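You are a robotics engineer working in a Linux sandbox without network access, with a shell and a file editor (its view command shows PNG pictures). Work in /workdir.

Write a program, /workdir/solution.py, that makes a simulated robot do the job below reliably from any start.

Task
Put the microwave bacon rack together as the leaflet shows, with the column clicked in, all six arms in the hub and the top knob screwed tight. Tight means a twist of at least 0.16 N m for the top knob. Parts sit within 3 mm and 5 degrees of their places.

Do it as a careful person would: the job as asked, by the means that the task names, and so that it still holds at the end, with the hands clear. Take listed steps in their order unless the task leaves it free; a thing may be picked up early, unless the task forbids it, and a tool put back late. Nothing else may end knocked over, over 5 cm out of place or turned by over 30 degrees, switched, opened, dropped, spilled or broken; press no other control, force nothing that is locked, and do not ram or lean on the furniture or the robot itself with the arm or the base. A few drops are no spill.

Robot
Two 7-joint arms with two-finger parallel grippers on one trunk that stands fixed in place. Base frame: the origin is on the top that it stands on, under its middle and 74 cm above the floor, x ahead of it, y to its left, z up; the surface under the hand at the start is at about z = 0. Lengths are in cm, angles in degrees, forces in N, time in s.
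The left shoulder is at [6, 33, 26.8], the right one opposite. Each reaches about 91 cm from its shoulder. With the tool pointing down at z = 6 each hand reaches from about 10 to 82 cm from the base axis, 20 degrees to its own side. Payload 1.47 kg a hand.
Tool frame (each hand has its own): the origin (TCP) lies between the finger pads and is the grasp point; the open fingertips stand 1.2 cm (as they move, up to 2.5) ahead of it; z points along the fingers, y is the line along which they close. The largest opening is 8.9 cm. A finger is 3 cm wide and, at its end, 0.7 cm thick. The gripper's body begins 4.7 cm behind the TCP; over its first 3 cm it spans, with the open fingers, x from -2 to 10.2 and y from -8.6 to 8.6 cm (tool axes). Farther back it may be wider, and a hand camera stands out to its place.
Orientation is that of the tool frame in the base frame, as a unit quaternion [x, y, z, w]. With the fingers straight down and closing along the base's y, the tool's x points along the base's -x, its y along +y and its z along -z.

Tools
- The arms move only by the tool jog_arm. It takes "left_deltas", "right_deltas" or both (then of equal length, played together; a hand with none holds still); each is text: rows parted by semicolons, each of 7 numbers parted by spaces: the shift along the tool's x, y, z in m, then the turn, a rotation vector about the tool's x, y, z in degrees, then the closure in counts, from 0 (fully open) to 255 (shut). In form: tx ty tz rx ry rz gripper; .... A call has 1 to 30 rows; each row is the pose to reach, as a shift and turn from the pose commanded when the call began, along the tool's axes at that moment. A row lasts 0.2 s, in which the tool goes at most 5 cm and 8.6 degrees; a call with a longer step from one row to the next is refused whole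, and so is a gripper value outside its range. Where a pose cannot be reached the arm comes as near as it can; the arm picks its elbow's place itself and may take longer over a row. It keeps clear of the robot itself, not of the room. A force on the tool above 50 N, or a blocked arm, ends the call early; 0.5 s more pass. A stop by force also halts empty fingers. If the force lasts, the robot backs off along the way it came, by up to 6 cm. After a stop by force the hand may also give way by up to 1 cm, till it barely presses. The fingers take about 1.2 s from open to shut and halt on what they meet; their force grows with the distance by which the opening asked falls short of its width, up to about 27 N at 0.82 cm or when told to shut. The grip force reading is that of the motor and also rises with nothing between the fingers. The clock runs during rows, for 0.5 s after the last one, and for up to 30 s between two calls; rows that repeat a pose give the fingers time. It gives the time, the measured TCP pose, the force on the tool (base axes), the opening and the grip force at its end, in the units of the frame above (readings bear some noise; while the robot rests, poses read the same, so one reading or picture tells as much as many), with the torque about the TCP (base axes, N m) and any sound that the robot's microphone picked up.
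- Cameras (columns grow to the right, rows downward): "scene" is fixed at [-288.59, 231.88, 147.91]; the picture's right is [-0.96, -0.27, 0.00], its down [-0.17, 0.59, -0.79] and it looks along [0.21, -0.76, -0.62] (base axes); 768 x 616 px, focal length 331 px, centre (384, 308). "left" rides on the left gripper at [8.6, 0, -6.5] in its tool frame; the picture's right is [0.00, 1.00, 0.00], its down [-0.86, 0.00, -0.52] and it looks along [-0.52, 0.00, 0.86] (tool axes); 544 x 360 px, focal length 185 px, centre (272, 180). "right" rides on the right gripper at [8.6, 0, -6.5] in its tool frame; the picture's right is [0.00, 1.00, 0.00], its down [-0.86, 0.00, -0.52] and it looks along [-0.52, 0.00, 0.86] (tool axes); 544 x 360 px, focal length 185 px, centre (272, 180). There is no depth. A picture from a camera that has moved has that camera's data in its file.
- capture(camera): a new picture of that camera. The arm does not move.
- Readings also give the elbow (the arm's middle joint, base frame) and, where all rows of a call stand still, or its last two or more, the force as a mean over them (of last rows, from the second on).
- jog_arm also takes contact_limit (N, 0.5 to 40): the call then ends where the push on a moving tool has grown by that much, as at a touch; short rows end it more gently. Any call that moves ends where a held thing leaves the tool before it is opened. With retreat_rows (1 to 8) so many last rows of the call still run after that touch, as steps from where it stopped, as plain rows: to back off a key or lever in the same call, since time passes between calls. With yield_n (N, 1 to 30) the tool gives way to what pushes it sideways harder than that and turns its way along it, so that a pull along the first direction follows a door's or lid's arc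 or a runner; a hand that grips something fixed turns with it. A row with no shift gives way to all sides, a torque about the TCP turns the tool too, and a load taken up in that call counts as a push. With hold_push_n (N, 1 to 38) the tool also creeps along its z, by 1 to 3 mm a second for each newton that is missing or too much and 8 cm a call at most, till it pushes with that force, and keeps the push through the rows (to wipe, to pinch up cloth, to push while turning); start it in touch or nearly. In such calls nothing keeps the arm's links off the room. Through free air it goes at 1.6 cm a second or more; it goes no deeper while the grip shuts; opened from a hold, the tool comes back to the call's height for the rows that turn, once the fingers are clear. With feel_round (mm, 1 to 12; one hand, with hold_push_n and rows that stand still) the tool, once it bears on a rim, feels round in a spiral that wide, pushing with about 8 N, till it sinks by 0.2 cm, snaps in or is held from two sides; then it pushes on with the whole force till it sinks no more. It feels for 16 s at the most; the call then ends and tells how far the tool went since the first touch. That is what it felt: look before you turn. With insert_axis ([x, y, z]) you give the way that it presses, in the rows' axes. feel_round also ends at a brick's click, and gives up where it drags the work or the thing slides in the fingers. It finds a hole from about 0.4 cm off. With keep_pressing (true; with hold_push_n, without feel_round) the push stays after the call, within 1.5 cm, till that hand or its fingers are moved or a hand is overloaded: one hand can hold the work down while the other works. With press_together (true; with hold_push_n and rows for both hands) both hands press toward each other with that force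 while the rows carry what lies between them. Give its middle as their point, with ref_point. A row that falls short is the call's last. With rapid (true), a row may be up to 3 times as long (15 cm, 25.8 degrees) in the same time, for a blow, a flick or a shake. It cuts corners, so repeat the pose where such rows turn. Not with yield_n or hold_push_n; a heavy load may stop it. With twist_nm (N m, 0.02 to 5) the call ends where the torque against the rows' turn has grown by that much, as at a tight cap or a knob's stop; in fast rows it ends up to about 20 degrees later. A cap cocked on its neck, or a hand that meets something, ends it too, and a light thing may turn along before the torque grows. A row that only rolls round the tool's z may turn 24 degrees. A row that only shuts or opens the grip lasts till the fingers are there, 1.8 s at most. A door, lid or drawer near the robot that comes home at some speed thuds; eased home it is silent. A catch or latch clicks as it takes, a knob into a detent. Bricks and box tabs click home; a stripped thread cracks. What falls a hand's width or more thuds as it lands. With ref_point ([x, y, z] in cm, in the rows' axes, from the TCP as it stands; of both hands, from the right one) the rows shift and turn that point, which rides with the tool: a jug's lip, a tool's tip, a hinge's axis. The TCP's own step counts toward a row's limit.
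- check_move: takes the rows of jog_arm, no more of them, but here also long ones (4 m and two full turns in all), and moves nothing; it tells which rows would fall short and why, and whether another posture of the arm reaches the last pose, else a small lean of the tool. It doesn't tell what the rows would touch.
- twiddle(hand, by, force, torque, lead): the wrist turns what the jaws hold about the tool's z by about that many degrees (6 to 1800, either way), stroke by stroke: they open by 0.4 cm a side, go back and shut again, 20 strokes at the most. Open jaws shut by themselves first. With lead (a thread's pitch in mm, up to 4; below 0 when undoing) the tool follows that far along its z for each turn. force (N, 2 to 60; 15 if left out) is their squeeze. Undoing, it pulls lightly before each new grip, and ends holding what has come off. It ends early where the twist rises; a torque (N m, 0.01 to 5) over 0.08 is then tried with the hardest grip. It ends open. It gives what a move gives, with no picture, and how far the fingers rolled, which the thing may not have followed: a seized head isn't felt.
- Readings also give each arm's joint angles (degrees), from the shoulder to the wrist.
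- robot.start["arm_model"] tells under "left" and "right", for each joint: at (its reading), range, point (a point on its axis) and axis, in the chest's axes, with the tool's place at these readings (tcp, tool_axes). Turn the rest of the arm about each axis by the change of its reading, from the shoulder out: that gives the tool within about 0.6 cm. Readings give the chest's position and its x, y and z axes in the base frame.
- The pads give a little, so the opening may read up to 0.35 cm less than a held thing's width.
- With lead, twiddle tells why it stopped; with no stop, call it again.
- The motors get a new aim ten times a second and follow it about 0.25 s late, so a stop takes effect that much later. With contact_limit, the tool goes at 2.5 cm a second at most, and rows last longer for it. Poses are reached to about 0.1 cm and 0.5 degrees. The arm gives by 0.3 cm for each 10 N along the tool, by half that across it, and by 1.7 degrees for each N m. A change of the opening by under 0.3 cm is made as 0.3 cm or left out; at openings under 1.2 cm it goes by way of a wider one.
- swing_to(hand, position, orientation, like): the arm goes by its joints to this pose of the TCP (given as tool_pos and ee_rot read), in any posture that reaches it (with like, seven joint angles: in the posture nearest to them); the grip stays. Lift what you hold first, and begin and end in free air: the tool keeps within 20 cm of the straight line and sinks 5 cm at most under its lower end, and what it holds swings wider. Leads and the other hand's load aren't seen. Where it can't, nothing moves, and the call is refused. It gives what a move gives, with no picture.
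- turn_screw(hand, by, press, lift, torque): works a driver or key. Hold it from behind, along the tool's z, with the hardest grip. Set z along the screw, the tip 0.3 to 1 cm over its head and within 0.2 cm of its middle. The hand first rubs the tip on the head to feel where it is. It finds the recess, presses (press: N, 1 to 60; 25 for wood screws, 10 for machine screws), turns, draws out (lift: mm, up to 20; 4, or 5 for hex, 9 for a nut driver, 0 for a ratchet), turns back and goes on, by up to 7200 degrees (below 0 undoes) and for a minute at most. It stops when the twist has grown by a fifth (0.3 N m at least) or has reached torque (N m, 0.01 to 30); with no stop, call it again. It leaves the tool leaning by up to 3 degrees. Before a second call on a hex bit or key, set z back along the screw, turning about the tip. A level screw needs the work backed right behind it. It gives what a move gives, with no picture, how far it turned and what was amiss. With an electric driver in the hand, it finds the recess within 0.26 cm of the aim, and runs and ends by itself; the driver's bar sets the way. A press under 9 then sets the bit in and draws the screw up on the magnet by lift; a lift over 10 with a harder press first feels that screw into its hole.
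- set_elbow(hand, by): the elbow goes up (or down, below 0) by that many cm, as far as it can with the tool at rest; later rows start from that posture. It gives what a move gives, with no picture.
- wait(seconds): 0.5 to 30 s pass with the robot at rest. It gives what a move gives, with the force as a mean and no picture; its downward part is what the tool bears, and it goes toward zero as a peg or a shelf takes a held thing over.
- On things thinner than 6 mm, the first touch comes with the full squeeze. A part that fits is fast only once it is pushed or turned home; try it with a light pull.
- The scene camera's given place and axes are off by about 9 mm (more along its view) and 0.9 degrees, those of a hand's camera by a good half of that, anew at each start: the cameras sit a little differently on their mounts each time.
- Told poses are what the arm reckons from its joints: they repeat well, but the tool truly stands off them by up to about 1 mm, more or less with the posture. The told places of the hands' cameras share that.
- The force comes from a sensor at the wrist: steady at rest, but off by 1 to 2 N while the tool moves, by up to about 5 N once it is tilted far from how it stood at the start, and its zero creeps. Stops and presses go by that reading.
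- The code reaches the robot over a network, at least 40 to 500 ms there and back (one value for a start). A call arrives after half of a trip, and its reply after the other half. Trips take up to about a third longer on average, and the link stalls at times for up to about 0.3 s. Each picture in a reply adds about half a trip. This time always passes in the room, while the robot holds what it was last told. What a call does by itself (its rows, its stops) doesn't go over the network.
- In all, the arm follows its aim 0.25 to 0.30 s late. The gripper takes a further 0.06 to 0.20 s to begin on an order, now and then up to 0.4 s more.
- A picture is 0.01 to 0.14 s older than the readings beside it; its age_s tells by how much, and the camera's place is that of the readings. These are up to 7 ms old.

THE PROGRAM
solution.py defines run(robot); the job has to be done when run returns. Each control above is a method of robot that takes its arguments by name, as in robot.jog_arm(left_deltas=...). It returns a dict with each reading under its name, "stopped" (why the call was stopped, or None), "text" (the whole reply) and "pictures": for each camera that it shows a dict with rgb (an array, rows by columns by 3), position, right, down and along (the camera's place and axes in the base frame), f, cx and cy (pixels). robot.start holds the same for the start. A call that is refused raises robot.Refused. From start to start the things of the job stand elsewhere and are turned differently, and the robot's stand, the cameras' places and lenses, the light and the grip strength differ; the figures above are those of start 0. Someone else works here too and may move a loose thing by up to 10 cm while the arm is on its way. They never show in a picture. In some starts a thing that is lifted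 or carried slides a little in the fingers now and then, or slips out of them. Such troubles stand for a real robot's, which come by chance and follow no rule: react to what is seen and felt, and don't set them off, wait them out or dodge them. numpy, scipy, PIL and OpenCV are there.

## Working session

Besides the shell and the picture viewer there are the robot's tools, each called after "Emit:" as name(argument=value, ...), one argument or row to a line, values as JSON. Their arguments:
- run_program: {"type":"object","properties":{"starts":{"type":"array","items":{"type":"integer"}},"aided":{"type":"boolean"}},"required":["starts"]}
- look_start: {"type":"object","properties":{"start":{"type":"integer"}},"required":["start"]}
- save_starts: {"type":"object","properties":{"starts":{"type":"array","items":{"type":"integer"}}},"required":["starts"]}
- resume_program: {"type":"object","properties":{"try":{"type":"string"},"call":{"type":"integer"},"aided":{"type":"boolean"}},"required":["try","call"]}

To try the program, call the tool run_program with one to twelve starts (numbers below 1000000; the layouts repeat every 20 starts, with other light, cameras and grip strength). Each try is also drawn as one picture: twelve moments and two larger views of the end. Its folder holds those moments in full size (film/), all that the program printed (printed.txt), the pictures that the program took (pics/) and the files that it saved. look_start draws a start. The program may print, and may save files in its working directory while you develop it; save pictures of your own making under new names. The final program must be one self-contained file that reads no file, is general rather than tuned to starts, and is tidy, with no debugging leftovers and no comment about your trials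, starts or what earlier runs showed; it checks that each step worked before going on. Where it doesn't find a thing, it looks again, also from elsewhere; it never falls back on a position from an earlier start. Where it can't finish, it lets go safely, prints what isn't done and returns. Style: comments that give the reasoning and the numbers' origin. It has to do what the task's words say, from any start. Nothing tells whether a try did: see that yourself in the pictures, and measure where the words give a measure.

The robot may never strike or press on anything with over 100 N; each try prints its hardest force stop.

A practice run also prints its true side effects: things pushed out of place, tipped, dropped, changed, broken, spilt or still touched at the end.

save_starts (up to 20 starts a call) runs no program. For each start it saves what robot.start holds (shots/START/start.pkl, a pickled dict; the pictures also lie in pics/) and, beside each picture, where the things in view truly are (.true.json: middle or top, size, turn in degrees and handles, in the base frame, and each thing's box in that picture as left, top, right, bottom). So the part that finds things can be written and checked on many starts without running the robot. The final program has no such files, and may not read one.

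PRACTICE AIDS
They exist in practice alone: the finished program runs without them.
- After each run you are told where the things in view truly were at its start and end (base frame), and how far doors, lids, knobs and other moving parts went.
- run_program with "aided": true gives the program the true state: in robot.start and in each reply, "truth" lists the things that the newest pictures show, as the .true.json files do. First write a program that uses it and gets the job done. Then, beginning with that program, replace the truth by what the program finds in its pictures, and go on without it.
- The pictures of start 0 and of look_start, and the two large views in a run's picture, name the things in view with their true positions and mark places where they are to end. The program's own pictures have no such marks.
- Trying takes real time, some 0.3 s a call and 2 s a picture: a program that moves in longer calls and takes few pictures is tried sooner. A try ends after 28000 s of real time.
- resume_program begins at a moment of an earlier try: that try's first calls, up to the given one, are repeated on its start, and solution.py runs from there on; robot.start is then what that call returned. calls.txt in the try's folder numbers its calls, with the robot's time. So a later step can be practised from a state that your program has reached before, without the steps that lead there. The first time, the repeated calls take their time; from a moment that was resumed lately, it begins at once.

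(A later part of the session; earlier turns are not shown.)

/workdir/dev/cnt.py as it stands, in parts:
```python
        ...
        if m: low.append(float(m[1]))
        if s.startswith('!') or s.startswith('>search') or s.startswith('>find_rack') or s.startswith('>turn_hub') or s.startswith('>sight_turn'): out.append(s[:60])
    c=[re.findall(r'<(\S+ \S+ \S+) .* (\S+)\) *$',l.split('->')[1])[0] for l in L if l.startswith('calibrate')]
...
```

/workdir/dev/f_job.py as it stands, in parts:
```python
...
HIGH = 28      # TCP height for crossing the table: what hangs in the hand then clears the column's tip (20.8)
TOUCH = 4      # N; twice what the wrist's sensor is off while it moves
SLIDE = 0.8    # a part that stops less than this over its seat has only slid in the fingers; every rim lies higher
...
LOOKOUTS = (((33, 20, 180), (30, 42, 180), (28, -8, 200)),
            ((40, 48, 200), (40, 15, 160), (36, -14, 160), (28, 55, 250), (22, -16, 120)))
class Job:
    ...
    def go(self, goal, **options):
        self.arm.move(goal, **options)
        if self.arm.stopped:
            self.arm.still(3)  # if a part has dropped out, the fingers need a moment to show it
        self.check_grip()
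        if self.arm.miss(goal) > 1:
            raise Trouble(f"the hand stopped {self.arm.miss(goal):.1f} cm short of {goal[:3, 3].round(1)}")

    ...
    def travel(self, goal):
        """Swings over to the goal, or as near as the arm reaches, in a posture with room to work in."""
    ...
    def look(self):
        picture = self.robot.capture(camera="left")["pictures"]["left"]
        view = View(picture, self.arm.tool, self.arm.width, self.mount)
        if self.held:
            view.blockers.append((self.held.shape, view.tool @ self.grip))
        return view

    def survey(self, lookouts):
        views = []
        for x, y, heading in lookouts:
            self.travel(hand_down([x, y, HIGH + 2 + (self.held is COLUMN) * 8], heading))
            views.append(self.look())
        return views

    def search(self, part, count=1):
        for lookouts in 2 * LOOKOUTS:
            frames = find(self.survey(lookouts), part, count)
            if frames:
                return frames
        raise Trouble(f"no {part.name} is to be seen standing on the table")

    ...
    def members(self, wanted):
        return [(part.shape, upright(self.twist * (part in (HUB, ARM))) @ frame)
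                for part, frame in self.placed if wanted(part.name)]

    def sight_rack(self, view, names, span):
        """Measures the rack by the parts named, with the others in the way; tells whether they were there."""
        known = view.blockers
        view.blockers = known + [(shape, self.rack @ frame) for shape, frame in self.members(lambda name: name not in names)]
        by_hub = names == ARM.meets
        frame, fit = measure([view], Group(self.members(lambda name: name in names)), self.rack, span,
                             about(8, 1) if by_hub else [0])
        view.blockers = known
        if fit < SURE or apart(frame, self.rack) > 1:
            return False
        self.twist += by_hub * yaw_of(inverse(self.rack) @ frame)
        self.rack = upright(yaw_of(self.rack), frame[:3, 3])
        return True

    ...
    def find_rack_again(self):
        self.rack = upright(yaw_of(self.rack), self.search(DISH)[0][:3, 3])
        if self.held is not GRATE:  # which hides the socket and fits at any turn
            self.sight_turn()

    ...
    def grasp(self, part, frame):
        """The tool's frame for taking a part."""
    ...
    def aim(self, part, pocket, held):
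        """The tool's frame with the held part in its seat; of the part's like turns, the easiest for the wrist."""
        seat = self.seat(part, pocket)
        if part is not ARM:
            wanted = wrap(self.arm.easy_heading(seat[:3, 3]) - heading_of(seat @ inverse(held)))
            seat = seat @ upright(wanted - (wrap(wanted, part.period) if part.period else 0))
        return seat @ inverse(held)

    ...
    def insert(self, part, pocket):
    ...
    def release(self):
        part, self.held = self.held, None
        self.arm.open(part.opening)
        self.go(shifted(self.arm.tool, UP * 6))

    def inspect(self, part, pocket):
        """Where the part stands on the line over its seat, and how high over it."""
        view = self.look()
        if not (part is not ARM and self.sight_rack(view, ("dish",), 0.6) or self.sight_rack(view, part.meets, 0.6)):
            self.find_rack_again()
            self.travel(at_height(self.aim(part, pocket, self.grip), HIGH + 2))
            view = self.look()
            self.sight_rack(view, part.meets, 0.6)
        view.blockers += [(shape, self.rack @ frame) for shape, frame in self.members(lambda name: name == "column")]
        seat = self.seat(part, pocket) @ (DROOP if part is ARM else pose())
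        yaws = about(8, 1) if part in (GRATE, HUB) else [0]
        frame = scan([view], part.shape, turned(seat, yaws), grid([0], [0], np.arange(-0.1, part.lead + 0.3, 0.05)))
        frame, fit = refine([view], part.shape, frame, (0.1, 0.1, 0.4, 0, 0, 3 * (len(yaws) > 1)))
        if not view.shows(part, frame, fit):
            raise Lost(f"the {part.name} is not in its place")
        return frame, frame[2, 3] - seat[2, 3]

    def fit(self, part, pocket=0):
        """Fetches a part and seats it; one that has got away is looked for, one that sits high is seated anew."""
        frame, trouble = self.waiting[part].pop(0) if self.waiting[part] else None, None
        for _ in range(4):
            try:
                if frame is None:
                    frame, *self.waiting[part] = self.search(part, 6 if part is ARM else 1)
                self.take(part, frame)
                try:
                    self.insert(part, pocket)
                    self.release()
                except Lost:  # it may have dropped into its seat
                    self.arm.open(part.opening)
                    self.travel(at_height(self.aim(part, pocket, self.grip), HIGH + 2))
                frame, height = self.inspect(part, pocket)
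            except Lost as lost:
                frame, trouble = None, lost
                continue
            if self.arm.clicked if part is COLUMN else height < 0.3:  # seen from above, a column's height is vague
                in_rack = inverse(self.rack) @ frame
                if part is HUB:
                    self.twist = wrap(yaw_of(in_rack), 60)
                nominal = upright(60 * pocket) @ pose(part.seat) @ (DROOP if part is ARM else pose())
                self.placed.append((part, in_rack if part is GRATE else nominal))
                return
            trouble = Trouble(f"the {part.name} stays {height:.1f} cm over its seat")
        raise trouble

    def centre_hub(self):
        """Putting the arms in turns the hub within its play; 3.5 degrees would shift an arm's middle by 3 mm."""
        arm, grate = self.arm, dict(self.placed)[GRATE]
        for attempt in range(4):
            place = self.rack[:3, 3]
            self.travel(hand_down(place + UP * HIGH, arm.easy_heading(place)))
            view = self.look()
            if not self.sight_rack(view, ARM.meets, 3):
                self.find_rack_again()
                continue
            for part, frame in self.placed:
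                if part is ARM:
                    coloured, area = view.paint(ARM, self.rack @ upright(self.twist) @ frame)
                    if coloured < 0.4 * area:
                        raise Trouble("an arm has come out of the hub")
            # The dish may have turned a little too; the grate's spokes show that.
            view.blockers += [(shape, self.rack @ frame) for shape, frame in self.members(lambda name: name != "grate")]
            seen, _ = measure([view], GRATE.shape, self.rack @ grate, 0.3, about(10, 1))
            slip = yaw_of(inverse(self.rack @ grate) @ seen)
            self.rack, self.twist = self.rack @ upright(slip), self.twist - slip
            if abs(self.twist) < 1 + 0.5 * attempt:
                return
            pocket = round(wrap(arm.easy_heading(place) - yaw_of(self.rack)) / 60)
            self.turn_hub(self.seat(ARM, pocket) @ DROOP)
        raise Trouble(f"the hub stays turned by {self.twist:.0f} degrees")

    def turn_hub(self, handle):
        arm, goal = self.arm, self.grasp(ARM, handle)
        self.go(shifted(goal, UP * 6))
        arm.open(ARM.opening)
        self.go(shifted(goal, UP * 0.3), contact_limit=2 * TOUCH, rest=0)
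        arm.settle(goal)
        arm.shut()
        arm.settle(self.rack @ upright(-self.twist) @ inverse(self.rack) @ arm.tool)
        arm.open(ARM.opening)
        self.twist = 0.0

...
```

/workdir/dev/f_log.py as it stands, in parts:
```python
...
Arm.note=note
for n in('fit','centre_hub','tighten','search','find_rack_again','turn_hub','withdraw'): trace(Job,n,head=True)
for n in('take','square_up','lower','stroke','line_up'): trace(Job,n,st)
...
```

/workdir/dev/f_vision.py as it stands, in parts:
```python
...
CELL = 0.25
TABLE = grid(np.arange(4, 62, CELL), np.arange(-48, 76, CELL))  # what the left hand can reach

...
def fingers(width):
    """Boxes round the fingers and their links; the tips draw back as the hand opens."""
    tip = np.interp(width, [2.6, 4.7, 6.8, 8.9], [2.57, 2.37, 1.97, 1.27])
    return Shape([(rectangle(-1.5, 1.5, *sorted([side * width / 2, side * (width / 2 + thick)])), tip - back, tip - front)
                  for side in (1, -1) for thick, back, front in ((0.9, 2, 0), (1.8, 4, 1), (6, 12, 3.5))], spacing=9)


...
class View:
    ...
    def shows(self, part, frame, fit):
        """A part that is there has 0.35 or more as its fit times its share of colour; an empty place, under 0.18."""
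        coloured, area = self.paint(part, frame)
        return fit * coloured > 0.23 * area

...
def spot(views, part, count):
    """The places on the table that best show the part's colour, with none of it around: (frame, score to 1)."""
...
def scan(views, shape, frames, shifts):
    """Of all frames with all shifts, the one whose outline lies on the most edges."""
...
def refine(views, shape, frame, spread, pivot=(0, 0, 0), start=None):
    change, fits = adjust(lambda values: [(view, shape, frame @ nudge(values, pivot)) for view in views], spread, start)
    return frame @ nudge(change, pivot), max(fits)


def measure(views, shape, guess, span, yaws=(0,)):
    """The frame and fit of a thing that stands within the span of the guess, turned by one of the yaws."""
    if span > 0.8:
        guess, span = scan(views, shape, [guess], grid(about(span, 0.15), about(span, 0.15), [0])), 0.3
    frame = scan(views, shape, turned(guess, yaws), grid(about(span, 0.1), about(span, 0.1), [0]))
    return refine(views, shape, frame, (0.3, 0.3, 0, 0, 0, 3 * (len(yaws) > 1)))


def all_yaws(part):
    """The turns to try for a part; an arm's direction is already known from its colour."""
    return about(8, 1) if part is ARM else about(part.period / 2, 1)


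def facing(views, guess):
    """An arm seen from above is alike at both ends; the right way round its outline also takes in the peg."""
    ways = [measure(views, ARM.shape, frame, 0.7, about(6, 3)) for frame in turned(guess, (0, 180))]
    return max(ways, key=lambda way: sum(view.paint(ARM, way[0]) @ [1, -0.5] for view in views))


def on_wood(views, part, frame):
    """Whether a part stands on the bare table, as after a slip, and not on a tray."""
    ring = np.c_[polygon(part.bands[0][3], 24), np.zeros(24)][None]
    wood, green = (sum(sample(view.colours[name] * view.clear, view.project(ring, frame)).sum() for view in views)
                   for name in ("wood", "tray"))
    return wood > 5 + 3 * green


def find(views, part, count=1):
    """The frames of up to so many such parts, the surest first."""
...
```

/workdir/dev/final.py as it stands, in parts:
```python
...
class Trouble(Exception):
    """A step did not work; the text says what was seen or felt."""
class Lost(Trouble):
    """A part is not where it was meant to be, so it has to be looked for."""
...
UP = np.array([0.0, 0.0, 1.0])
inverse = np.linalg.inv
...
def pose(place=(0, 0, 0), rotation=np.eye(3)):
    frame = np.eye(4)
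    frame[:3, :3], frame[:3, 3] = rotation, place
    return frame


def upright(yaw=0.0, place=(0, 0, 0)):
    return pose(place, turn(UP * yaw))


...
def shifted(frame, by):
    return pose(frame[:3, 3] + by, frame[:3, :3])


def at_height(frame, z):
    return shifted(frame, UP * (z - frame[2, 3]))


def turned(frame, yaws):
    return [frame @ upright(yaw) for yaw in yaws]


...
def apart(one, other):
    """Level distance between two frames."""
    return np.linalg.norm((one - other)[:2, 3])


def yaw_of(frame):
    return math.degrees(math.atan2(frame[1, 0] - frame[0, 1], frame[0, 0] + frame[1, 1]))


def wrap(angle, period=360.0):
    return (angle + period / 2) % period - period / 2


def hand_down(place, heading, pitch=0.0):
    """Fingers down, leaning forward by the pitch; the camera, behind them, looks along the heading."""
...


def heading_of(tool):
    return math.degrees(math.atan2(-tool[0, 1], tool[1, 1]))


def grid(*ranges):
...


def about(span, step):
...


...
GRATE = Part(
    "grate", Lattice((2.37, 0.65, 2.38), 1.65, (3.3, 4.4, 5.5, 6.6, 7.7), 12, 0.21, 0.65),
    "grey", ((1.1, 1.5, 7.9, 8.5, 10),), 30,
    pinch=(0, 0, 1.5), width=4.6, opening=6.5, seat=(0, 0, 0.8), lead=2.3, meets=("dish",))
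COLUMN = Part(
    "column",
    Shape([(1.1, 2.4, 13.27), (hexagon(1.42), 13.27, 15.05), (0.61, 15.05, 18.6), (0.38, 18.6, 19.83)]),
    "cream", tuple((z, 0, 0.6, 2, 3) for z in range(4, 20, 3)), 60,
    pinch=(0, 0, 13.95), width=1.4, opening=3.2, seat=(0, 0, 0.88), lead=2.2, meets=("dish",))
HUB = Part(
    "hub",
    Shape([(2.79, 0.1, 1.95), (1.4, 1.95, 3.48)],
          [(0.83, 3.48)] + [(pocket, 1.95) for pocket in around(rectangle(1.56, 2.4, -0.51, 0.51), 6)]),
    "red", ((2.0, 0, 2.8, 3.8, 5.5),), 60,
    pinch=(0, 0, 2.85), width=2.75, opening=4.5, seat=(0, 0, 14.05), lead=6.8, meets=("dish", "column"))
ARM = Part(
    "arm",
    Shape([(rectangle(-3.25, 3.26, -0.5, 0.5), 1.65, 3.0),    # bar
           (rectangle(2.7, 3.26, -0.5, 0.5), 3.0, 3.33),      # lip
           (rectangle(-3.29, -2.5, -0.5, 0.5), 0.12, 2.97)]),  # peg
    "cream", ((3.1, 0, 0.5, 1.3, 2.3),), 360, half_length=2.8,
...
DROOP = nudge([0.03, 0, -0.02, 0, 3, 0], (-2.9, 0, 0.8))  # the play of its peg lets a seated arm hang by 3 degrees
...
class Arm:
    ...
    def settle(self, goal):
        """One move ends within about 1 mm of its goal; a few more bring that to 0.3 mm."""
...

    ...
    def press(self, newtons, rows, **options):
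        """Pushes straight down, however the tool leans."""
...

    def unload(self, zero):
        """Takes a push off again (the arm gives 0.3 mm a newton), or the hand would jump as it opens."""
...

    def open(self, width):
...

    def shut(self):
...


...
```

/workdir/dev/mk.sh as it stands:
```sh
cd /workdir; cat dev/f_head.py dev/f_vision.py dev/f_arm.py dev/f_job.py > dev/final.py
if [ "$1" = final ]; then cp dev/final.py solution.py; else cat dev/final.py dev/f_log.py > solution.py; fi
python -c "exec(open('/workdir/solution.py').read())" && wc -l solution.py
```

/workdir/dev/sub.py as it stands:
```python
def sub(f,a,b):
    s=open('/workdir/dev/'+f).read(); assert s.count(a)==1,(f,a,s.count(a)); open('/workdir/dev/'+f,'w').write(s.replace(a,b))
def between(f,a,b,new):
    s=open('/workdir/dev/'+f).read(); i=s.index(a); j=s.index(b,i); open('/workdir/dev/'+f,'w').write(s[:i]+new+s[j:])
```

View /workdir/dev/o.png

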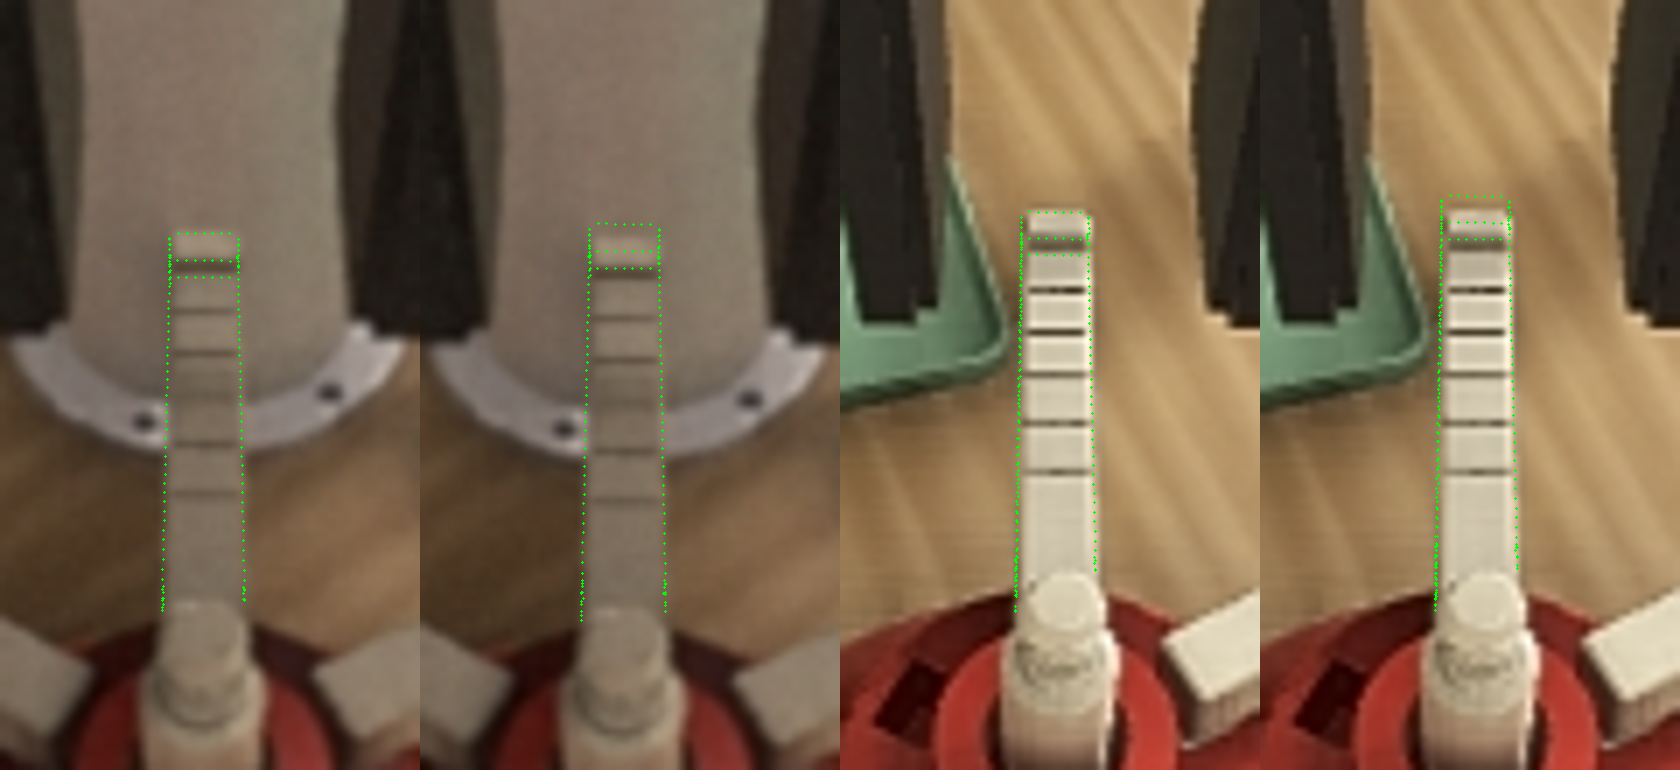

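```bash
cd /workdir && export OMP_NUM_THREADS=1 OPENBLAS_NUM_THREADS=1; python - <<'E'
import sys;sys.path.insert(0,'/workdir/dev')
from sub import *
between('f_vision.py','def find(views','def in_hand','''def find(views, part, count=1):
    """The frames of up to so many such parts, the surest first."""
    found = []
    for frame, score in spot(views, part, count + 3):
        bare = on_wood(views, part, frame)
        if score > 0.3 and not (bare and part.colour == "cream"):  # these need their holders; wood can look like them
            frame = at_height(frame, 0) if bare else frame
            yaws = all_yaws(part)[::3]
            frame, fit = facing(views, frame) if part is ARM else measure(views, part.shape, frame, 0.8, yaws)
            found.append((score * fit, frame))
    frames = []
    for merit, frame in sorted(found, key=lambda entry: -entry[0]):
        if merit > 0.25 and all(apart(frame, other) > 3 for other in frames):
            frames.append(frame)
    return frames[:count]


''')
between('f_job.py','    def search(self','    # -- the rack','''    def search(self, part, tried=()):
        """The frames of such parts on the table; places that were tried in vain count only in the second round."""
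        for number, lookouts in enumerate(2 * LOOKOUTS):
            frames = [frame for frame in find(self.survey(lookouts), part, (6 if part is ARM else 1) + len(tried))
                      if number > 1 or all(apart(frame, place) > 1.5 for place in tried)]
            if frames:
                return frames
        raise Trouble(f"no {part.name} is to be seen standing on the table")

''')
between('f_job.py','    def take(self','        if part is COLUMN:\n            self.square_up','''    def close_on(self, part, goal):
        """From just over a part, down round it; the fingers shut."""
        self.arm.open(part.opening)
        self.go(shifted(goal, UP * 0.3), contact_limit=2 * TOUCH, rest=0)
        self.arm.settle(goal)
        self.arm.shut()

    def approach(self, part, frame):
        """Closes in on a part, looking again at each stage; gives its frame and the last picture."""
        arm = self.arm
        for _ in range(6):
            goal = self.grasp(part, frame)
            if arm.tool[2, 3] > HIGH - 1 and apart(goal, arm.tool) < 4 or self.faces(goal):
                pass
        raise Lost(f"the {part.name} does not keep its place")

    def take(self, part, frame):
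''')
E
```

```text
(no output)
```

```bash
cd /workdir && export OMP_NUM_THREADS=1 OPENBLAS_NUM_THREADS=1; python - <<'E'
import sys;sys.path.insert(0,'/workdir/dev')
from sub import *
sub('f_vision.py','TABLE = grid(np.arange(4, 62, CELL), np.arange(-48, 76, CELL))  # what the left hand can reach','TABLE = grid(np.arange(12, 62, CELL), np.arange(-48, 76, CELL))  # in front of the robot and in the left hand\'s reach')
between('f_job.py','    def close_on(self','        if part is COLUMN:\n            self.square_up','''    def approach(self, part, frame):
        """Closes in on a part, looking again at each stage; gives its frame and the last picture."""
        high = True
        for _ in range(6):
            goal = self.grasp(part, frame)
            if high:
                try:
                    self.travel(at_height(goal, max(HIGH, frame[2, 3] + 12)))
                except (Trouble, self.robot.Refused) as trouble:
                    raise Lost(f"the hand does not get over the {part.name}") from trouble
                self.arm.open(part.opening)
            else:
                self.go(shifted(goal, UP * (8 if part is COLUMN else 5)))  # the tips just over the part
            view = self.look()
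            seen, fit = measure([view], part.shape, frame, 3, all_yaws(part))
            if not view.shows(part, seen, fit):
                raise Lost(f"the {part.name} is no longer at {frame[:2, 3].round(1)}")
            if not high:
                seen = facing([view], seen)[0] if part is ARM else seen
                if apart(self.grasp(part, seen), goal) < 0.5:
                    return seen, view
            high, frame = abs(wrap(yaw_of(seen) - yaw_of(frame))) > 90, seen  # to turn round, the hand goes up again
        raise Lost(f"the {part.name} does not keep its place")

    def close_on(self, part, frame):
        """From just over a part, down round it; then the fingers shut."""
        goal = self.grasp(part, frame)
        self.go(shifted(goal, UP * 0.3), contact_limit=2 * TOUCH, rest=0)
        self.arm.settle(goal)
        self.arm.shut()

    def take(self, part, frame):
        """Grips a part and measures how it sits in the fingers."""
        arm = self.arm
        frame, above = self.approach(part, frame)
        self.close_on(part, frame)
''')
between('f_job.py','    def fit(self','    def centre_hub','''    def regrip(self, part, frame):
        """Grips a part that stands in the rack."""
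        self.go(shifted(self.grasp(part, frame), UP * 6))
        self.arm.open(part.opening)
        self.close_on(part, frame)

    def check_seat(self, part, pocket):
        """The part's frame if it is seated; None if it stands on the rack and can be taken off again."""
        arm = self.arm
        for side in (60, -60, 0):
            frame, height = self.inspect(part, pocket)
            if arm.clicked if part is COLUMN else height < 0.3:  # seen from above, a column's height is vague
                return frame, True
            if not side or part is COLUMN or part is not ARM and height > SLIDE:
                break
            # It has entered its seat, so it is only pushed on: pulling an arm out would lift the hub along.
            self.regrip(part, frame)
            zero = arm.force[2]
            arm.press(2 * TOUCH, 6)
            arm.unload(zero)
            arm.open(part.opening)
            # The column's tip may have hidden the edges that tell the height; the next look is from one side.
            place = arm.tool[:3, 3]
            self.travel(hand_down(place + UP * max(7, 20 - place[2]), heading_of(arm.tool) + side) @ pose([2, 0, 0]))
        return frame, False

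''')
E
```

```text
(no output)
```

```bash
cd /workdir && export OMP_NUM_THREADS=1 OPENBLAS_NUM_THREADS=1; python - <<'E'
import sys;sys.path.insert(0,'/workdir/dev')
from sub import *
between('f_job.py','    def inspect(self','    def centre_hub','''    def face_seat(self, part, pocket, side=0):
        self.travel(at_height(self.aim(part, pocket, self.grip), HIGH + 2) @ upright(side))

    def inspect(self, part, pocket):
        """The part's frame on the line over its seat and its height there; or None twice if it is not there."""
        view = self.look()
        if not (part is not ARM and self.sight_rack(view, ("dish",), 0.6) or self.sight_rack(view, part.meets, 0.6)):
            self.find_rack_again()
            self.face_seat(part, pocket)
            view = self.look()
            self.sight_rack(view, part.meets, 0.6)
        view.blockers += self.blockers(lambda name: name == "column")
        seat = self.seat(part, pocket) @ (DROOP if part is ARM else pose())
        yaws = about(8, 1) if part in (GRATE, HUB) else [0]
        frame = scan([view], part.shape, turned(seat, yaws), grid([0], [0], np.arange(-0.1, part.lead + 0.3, 0.05)))
        frame, fit = refine([view], part.shape, frame, (0.1, 0.1, 0.4, 0, 0, 3 * (len(yaws) > 1)))
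        return (frame, frame[2, 3] - seat[2, 3]) if view.shows(part, frame, fit) else (None, None)

    def regrip(self, part, frame):
        """Grips a part that stands in the rack."""
        self.go(shifted(self.grasp(part, frame), UP * 6))
        self.arm.open(part.opening)
        self.close_on(part, frame)

    def confirm(self, part, pocket):
        """The frame of a part that was let go, and whether it is seated; if not, it has to be put in anew."""
        arm = self.arm
        for side in (0, 60, -60):  # the column's tip may hide the telling edges
            if side:
                self.face_seat(part, pocket, side)
            frame, height = self.inspect(part, pocket)
            if frame is None:
                continue
            seated = arm.clicked if part is COLUMN else height < 0.3  # seen from above, a column's height is vague
            if seated or part is COLUMN or part is not ARM and height > SLIDE:
                return frame, seated
            self.regrip(part, frame)  # it has entered its seat; pulling an arm out again would lift the hub along
            zero = arm.force[2]
            arm.press(2 * TOUCH, 6)
            arm.unload(zero)
            arm.open(part.opening)
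        if frame is None:
            raise Lost(f"the {part.name} is not in its place")
        raise Trouble(f"the {part.name} stays {height:.1f} cm over its seat")

    def fit(self, part, pocket=0):
        """Fetches a part and seats it; one that has got away is looked for, one that sits high is seated anew."""
        frame, tried = self.waiting[part].pop(0) if self.waiting[part] else None, []
        for _ in range(6):
            if frame is None:
                frame, *self.waiting[part] = self.search(part, tried)
            try:
                self.take(part, frame)
            except Lost:
                frame, tried = None, tried + [frame]
                continue
            try:
                self.insert(part, pocket)
                self.release()
            except Lost:  # it has slipped out, perhaps into its seat
                self.arm.open(part.opening)
                self.face_seat(part, pocket)
            try:
                frame, seated = self.confirm(part, pocket)
            except Lost:
                frame, seated = None, False
            if seated:
                in_rack = inverse(self.rack) @ frame
                if part is HUB:
                    self.twist = wrap(yaw_of(in_rack), 60)
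                nominal = upright(60 * pocket) @ pose(part.seat) @ (DROOP if part is ARM else pose())
                self.placed.append((part, in_rack if part is GRATE else nominal))
                return
        raise Trouble(f"the {part.name} keeps getting away")

''')
# simpler: confirm gives (None, False) when it is not there
sub('f_job.py','''        if frame is None:
            raise Lost(f"the {part.name} is not in its place")
        raise Trouble(f"the {part.name} stays''','''        if frame is None:
            return None, False
        raise Trouble(f"the {part.name} stays''')
sub('f_job.py','''            try:
                frame, seated = self.confirm(part, pocket)
            except Lost:
                frame, seated = None, False
''','''            frame, seated = self.confirm(part, pocket)
''')
sub('f_job.py','"""The frame of a part that was let go, and whether it is seated; if not, it has to be put in anew."""','"""The frame of a part that was let go (None if it is not on the rack), and whether it is seated."""')
between('f_job.py','    def turn_hub','        arm.settle(self.rack @ upright(-self','''    def turn_hub(self, handle):
        arm = self.arm
        self.regrip(ARM, handle)
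''')
sub('f_job.py','''    def sight_rack(self''','''    def blockers(self, wanted):
        return [(shape, self.rack @ frame) for shape, frame in self.members(wanted)]

    def sight_rack(self''')
sub('f_job.py','view.blockers = known + [(shape, self.rack @ frame) for shape, frame in self.members(lambda name: name not in names)]','view.blockers = known + self.blockers(lambda name: name not in names)')
sub('f_job.py','view.blockers += [(shape, self.rack @ frame) for shape, frame in self.members(lambda name: name != "grate")]','view.blockers += self.blockers(lambda name: name != "grate")')
sub('f_log.py',"'turn_hub','withdraw')","'turn_hub','withdraw','regrip')")
sub('cnt.py',"s.startswith('>turn_hub')","s.startswith('>turn_hub') or (s.startswith('>regrip') and fit.startswith('>fit'))")
E
sh dev/mk.sh; cat dev/cnt.py | head -8
```

```text
1323 solution.py
import sys,re
for d in sys.argv[1:]:
    L=open(d+'/log.txt').read().splitlines();fit='';out=[];n=0;low=[]
    for l in L+['>end']:
        s=l.strip()
        if l.startswith('>'):
            if fit.startswith('>fit') and (n>('column' in fit) or len(low)>1): out.append('%s:%dp%s'%(fit[6:-1].replace(' ',''),n,'' if len(low)<2 else str(low)))
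            fit=s;n=0;low=[]
```

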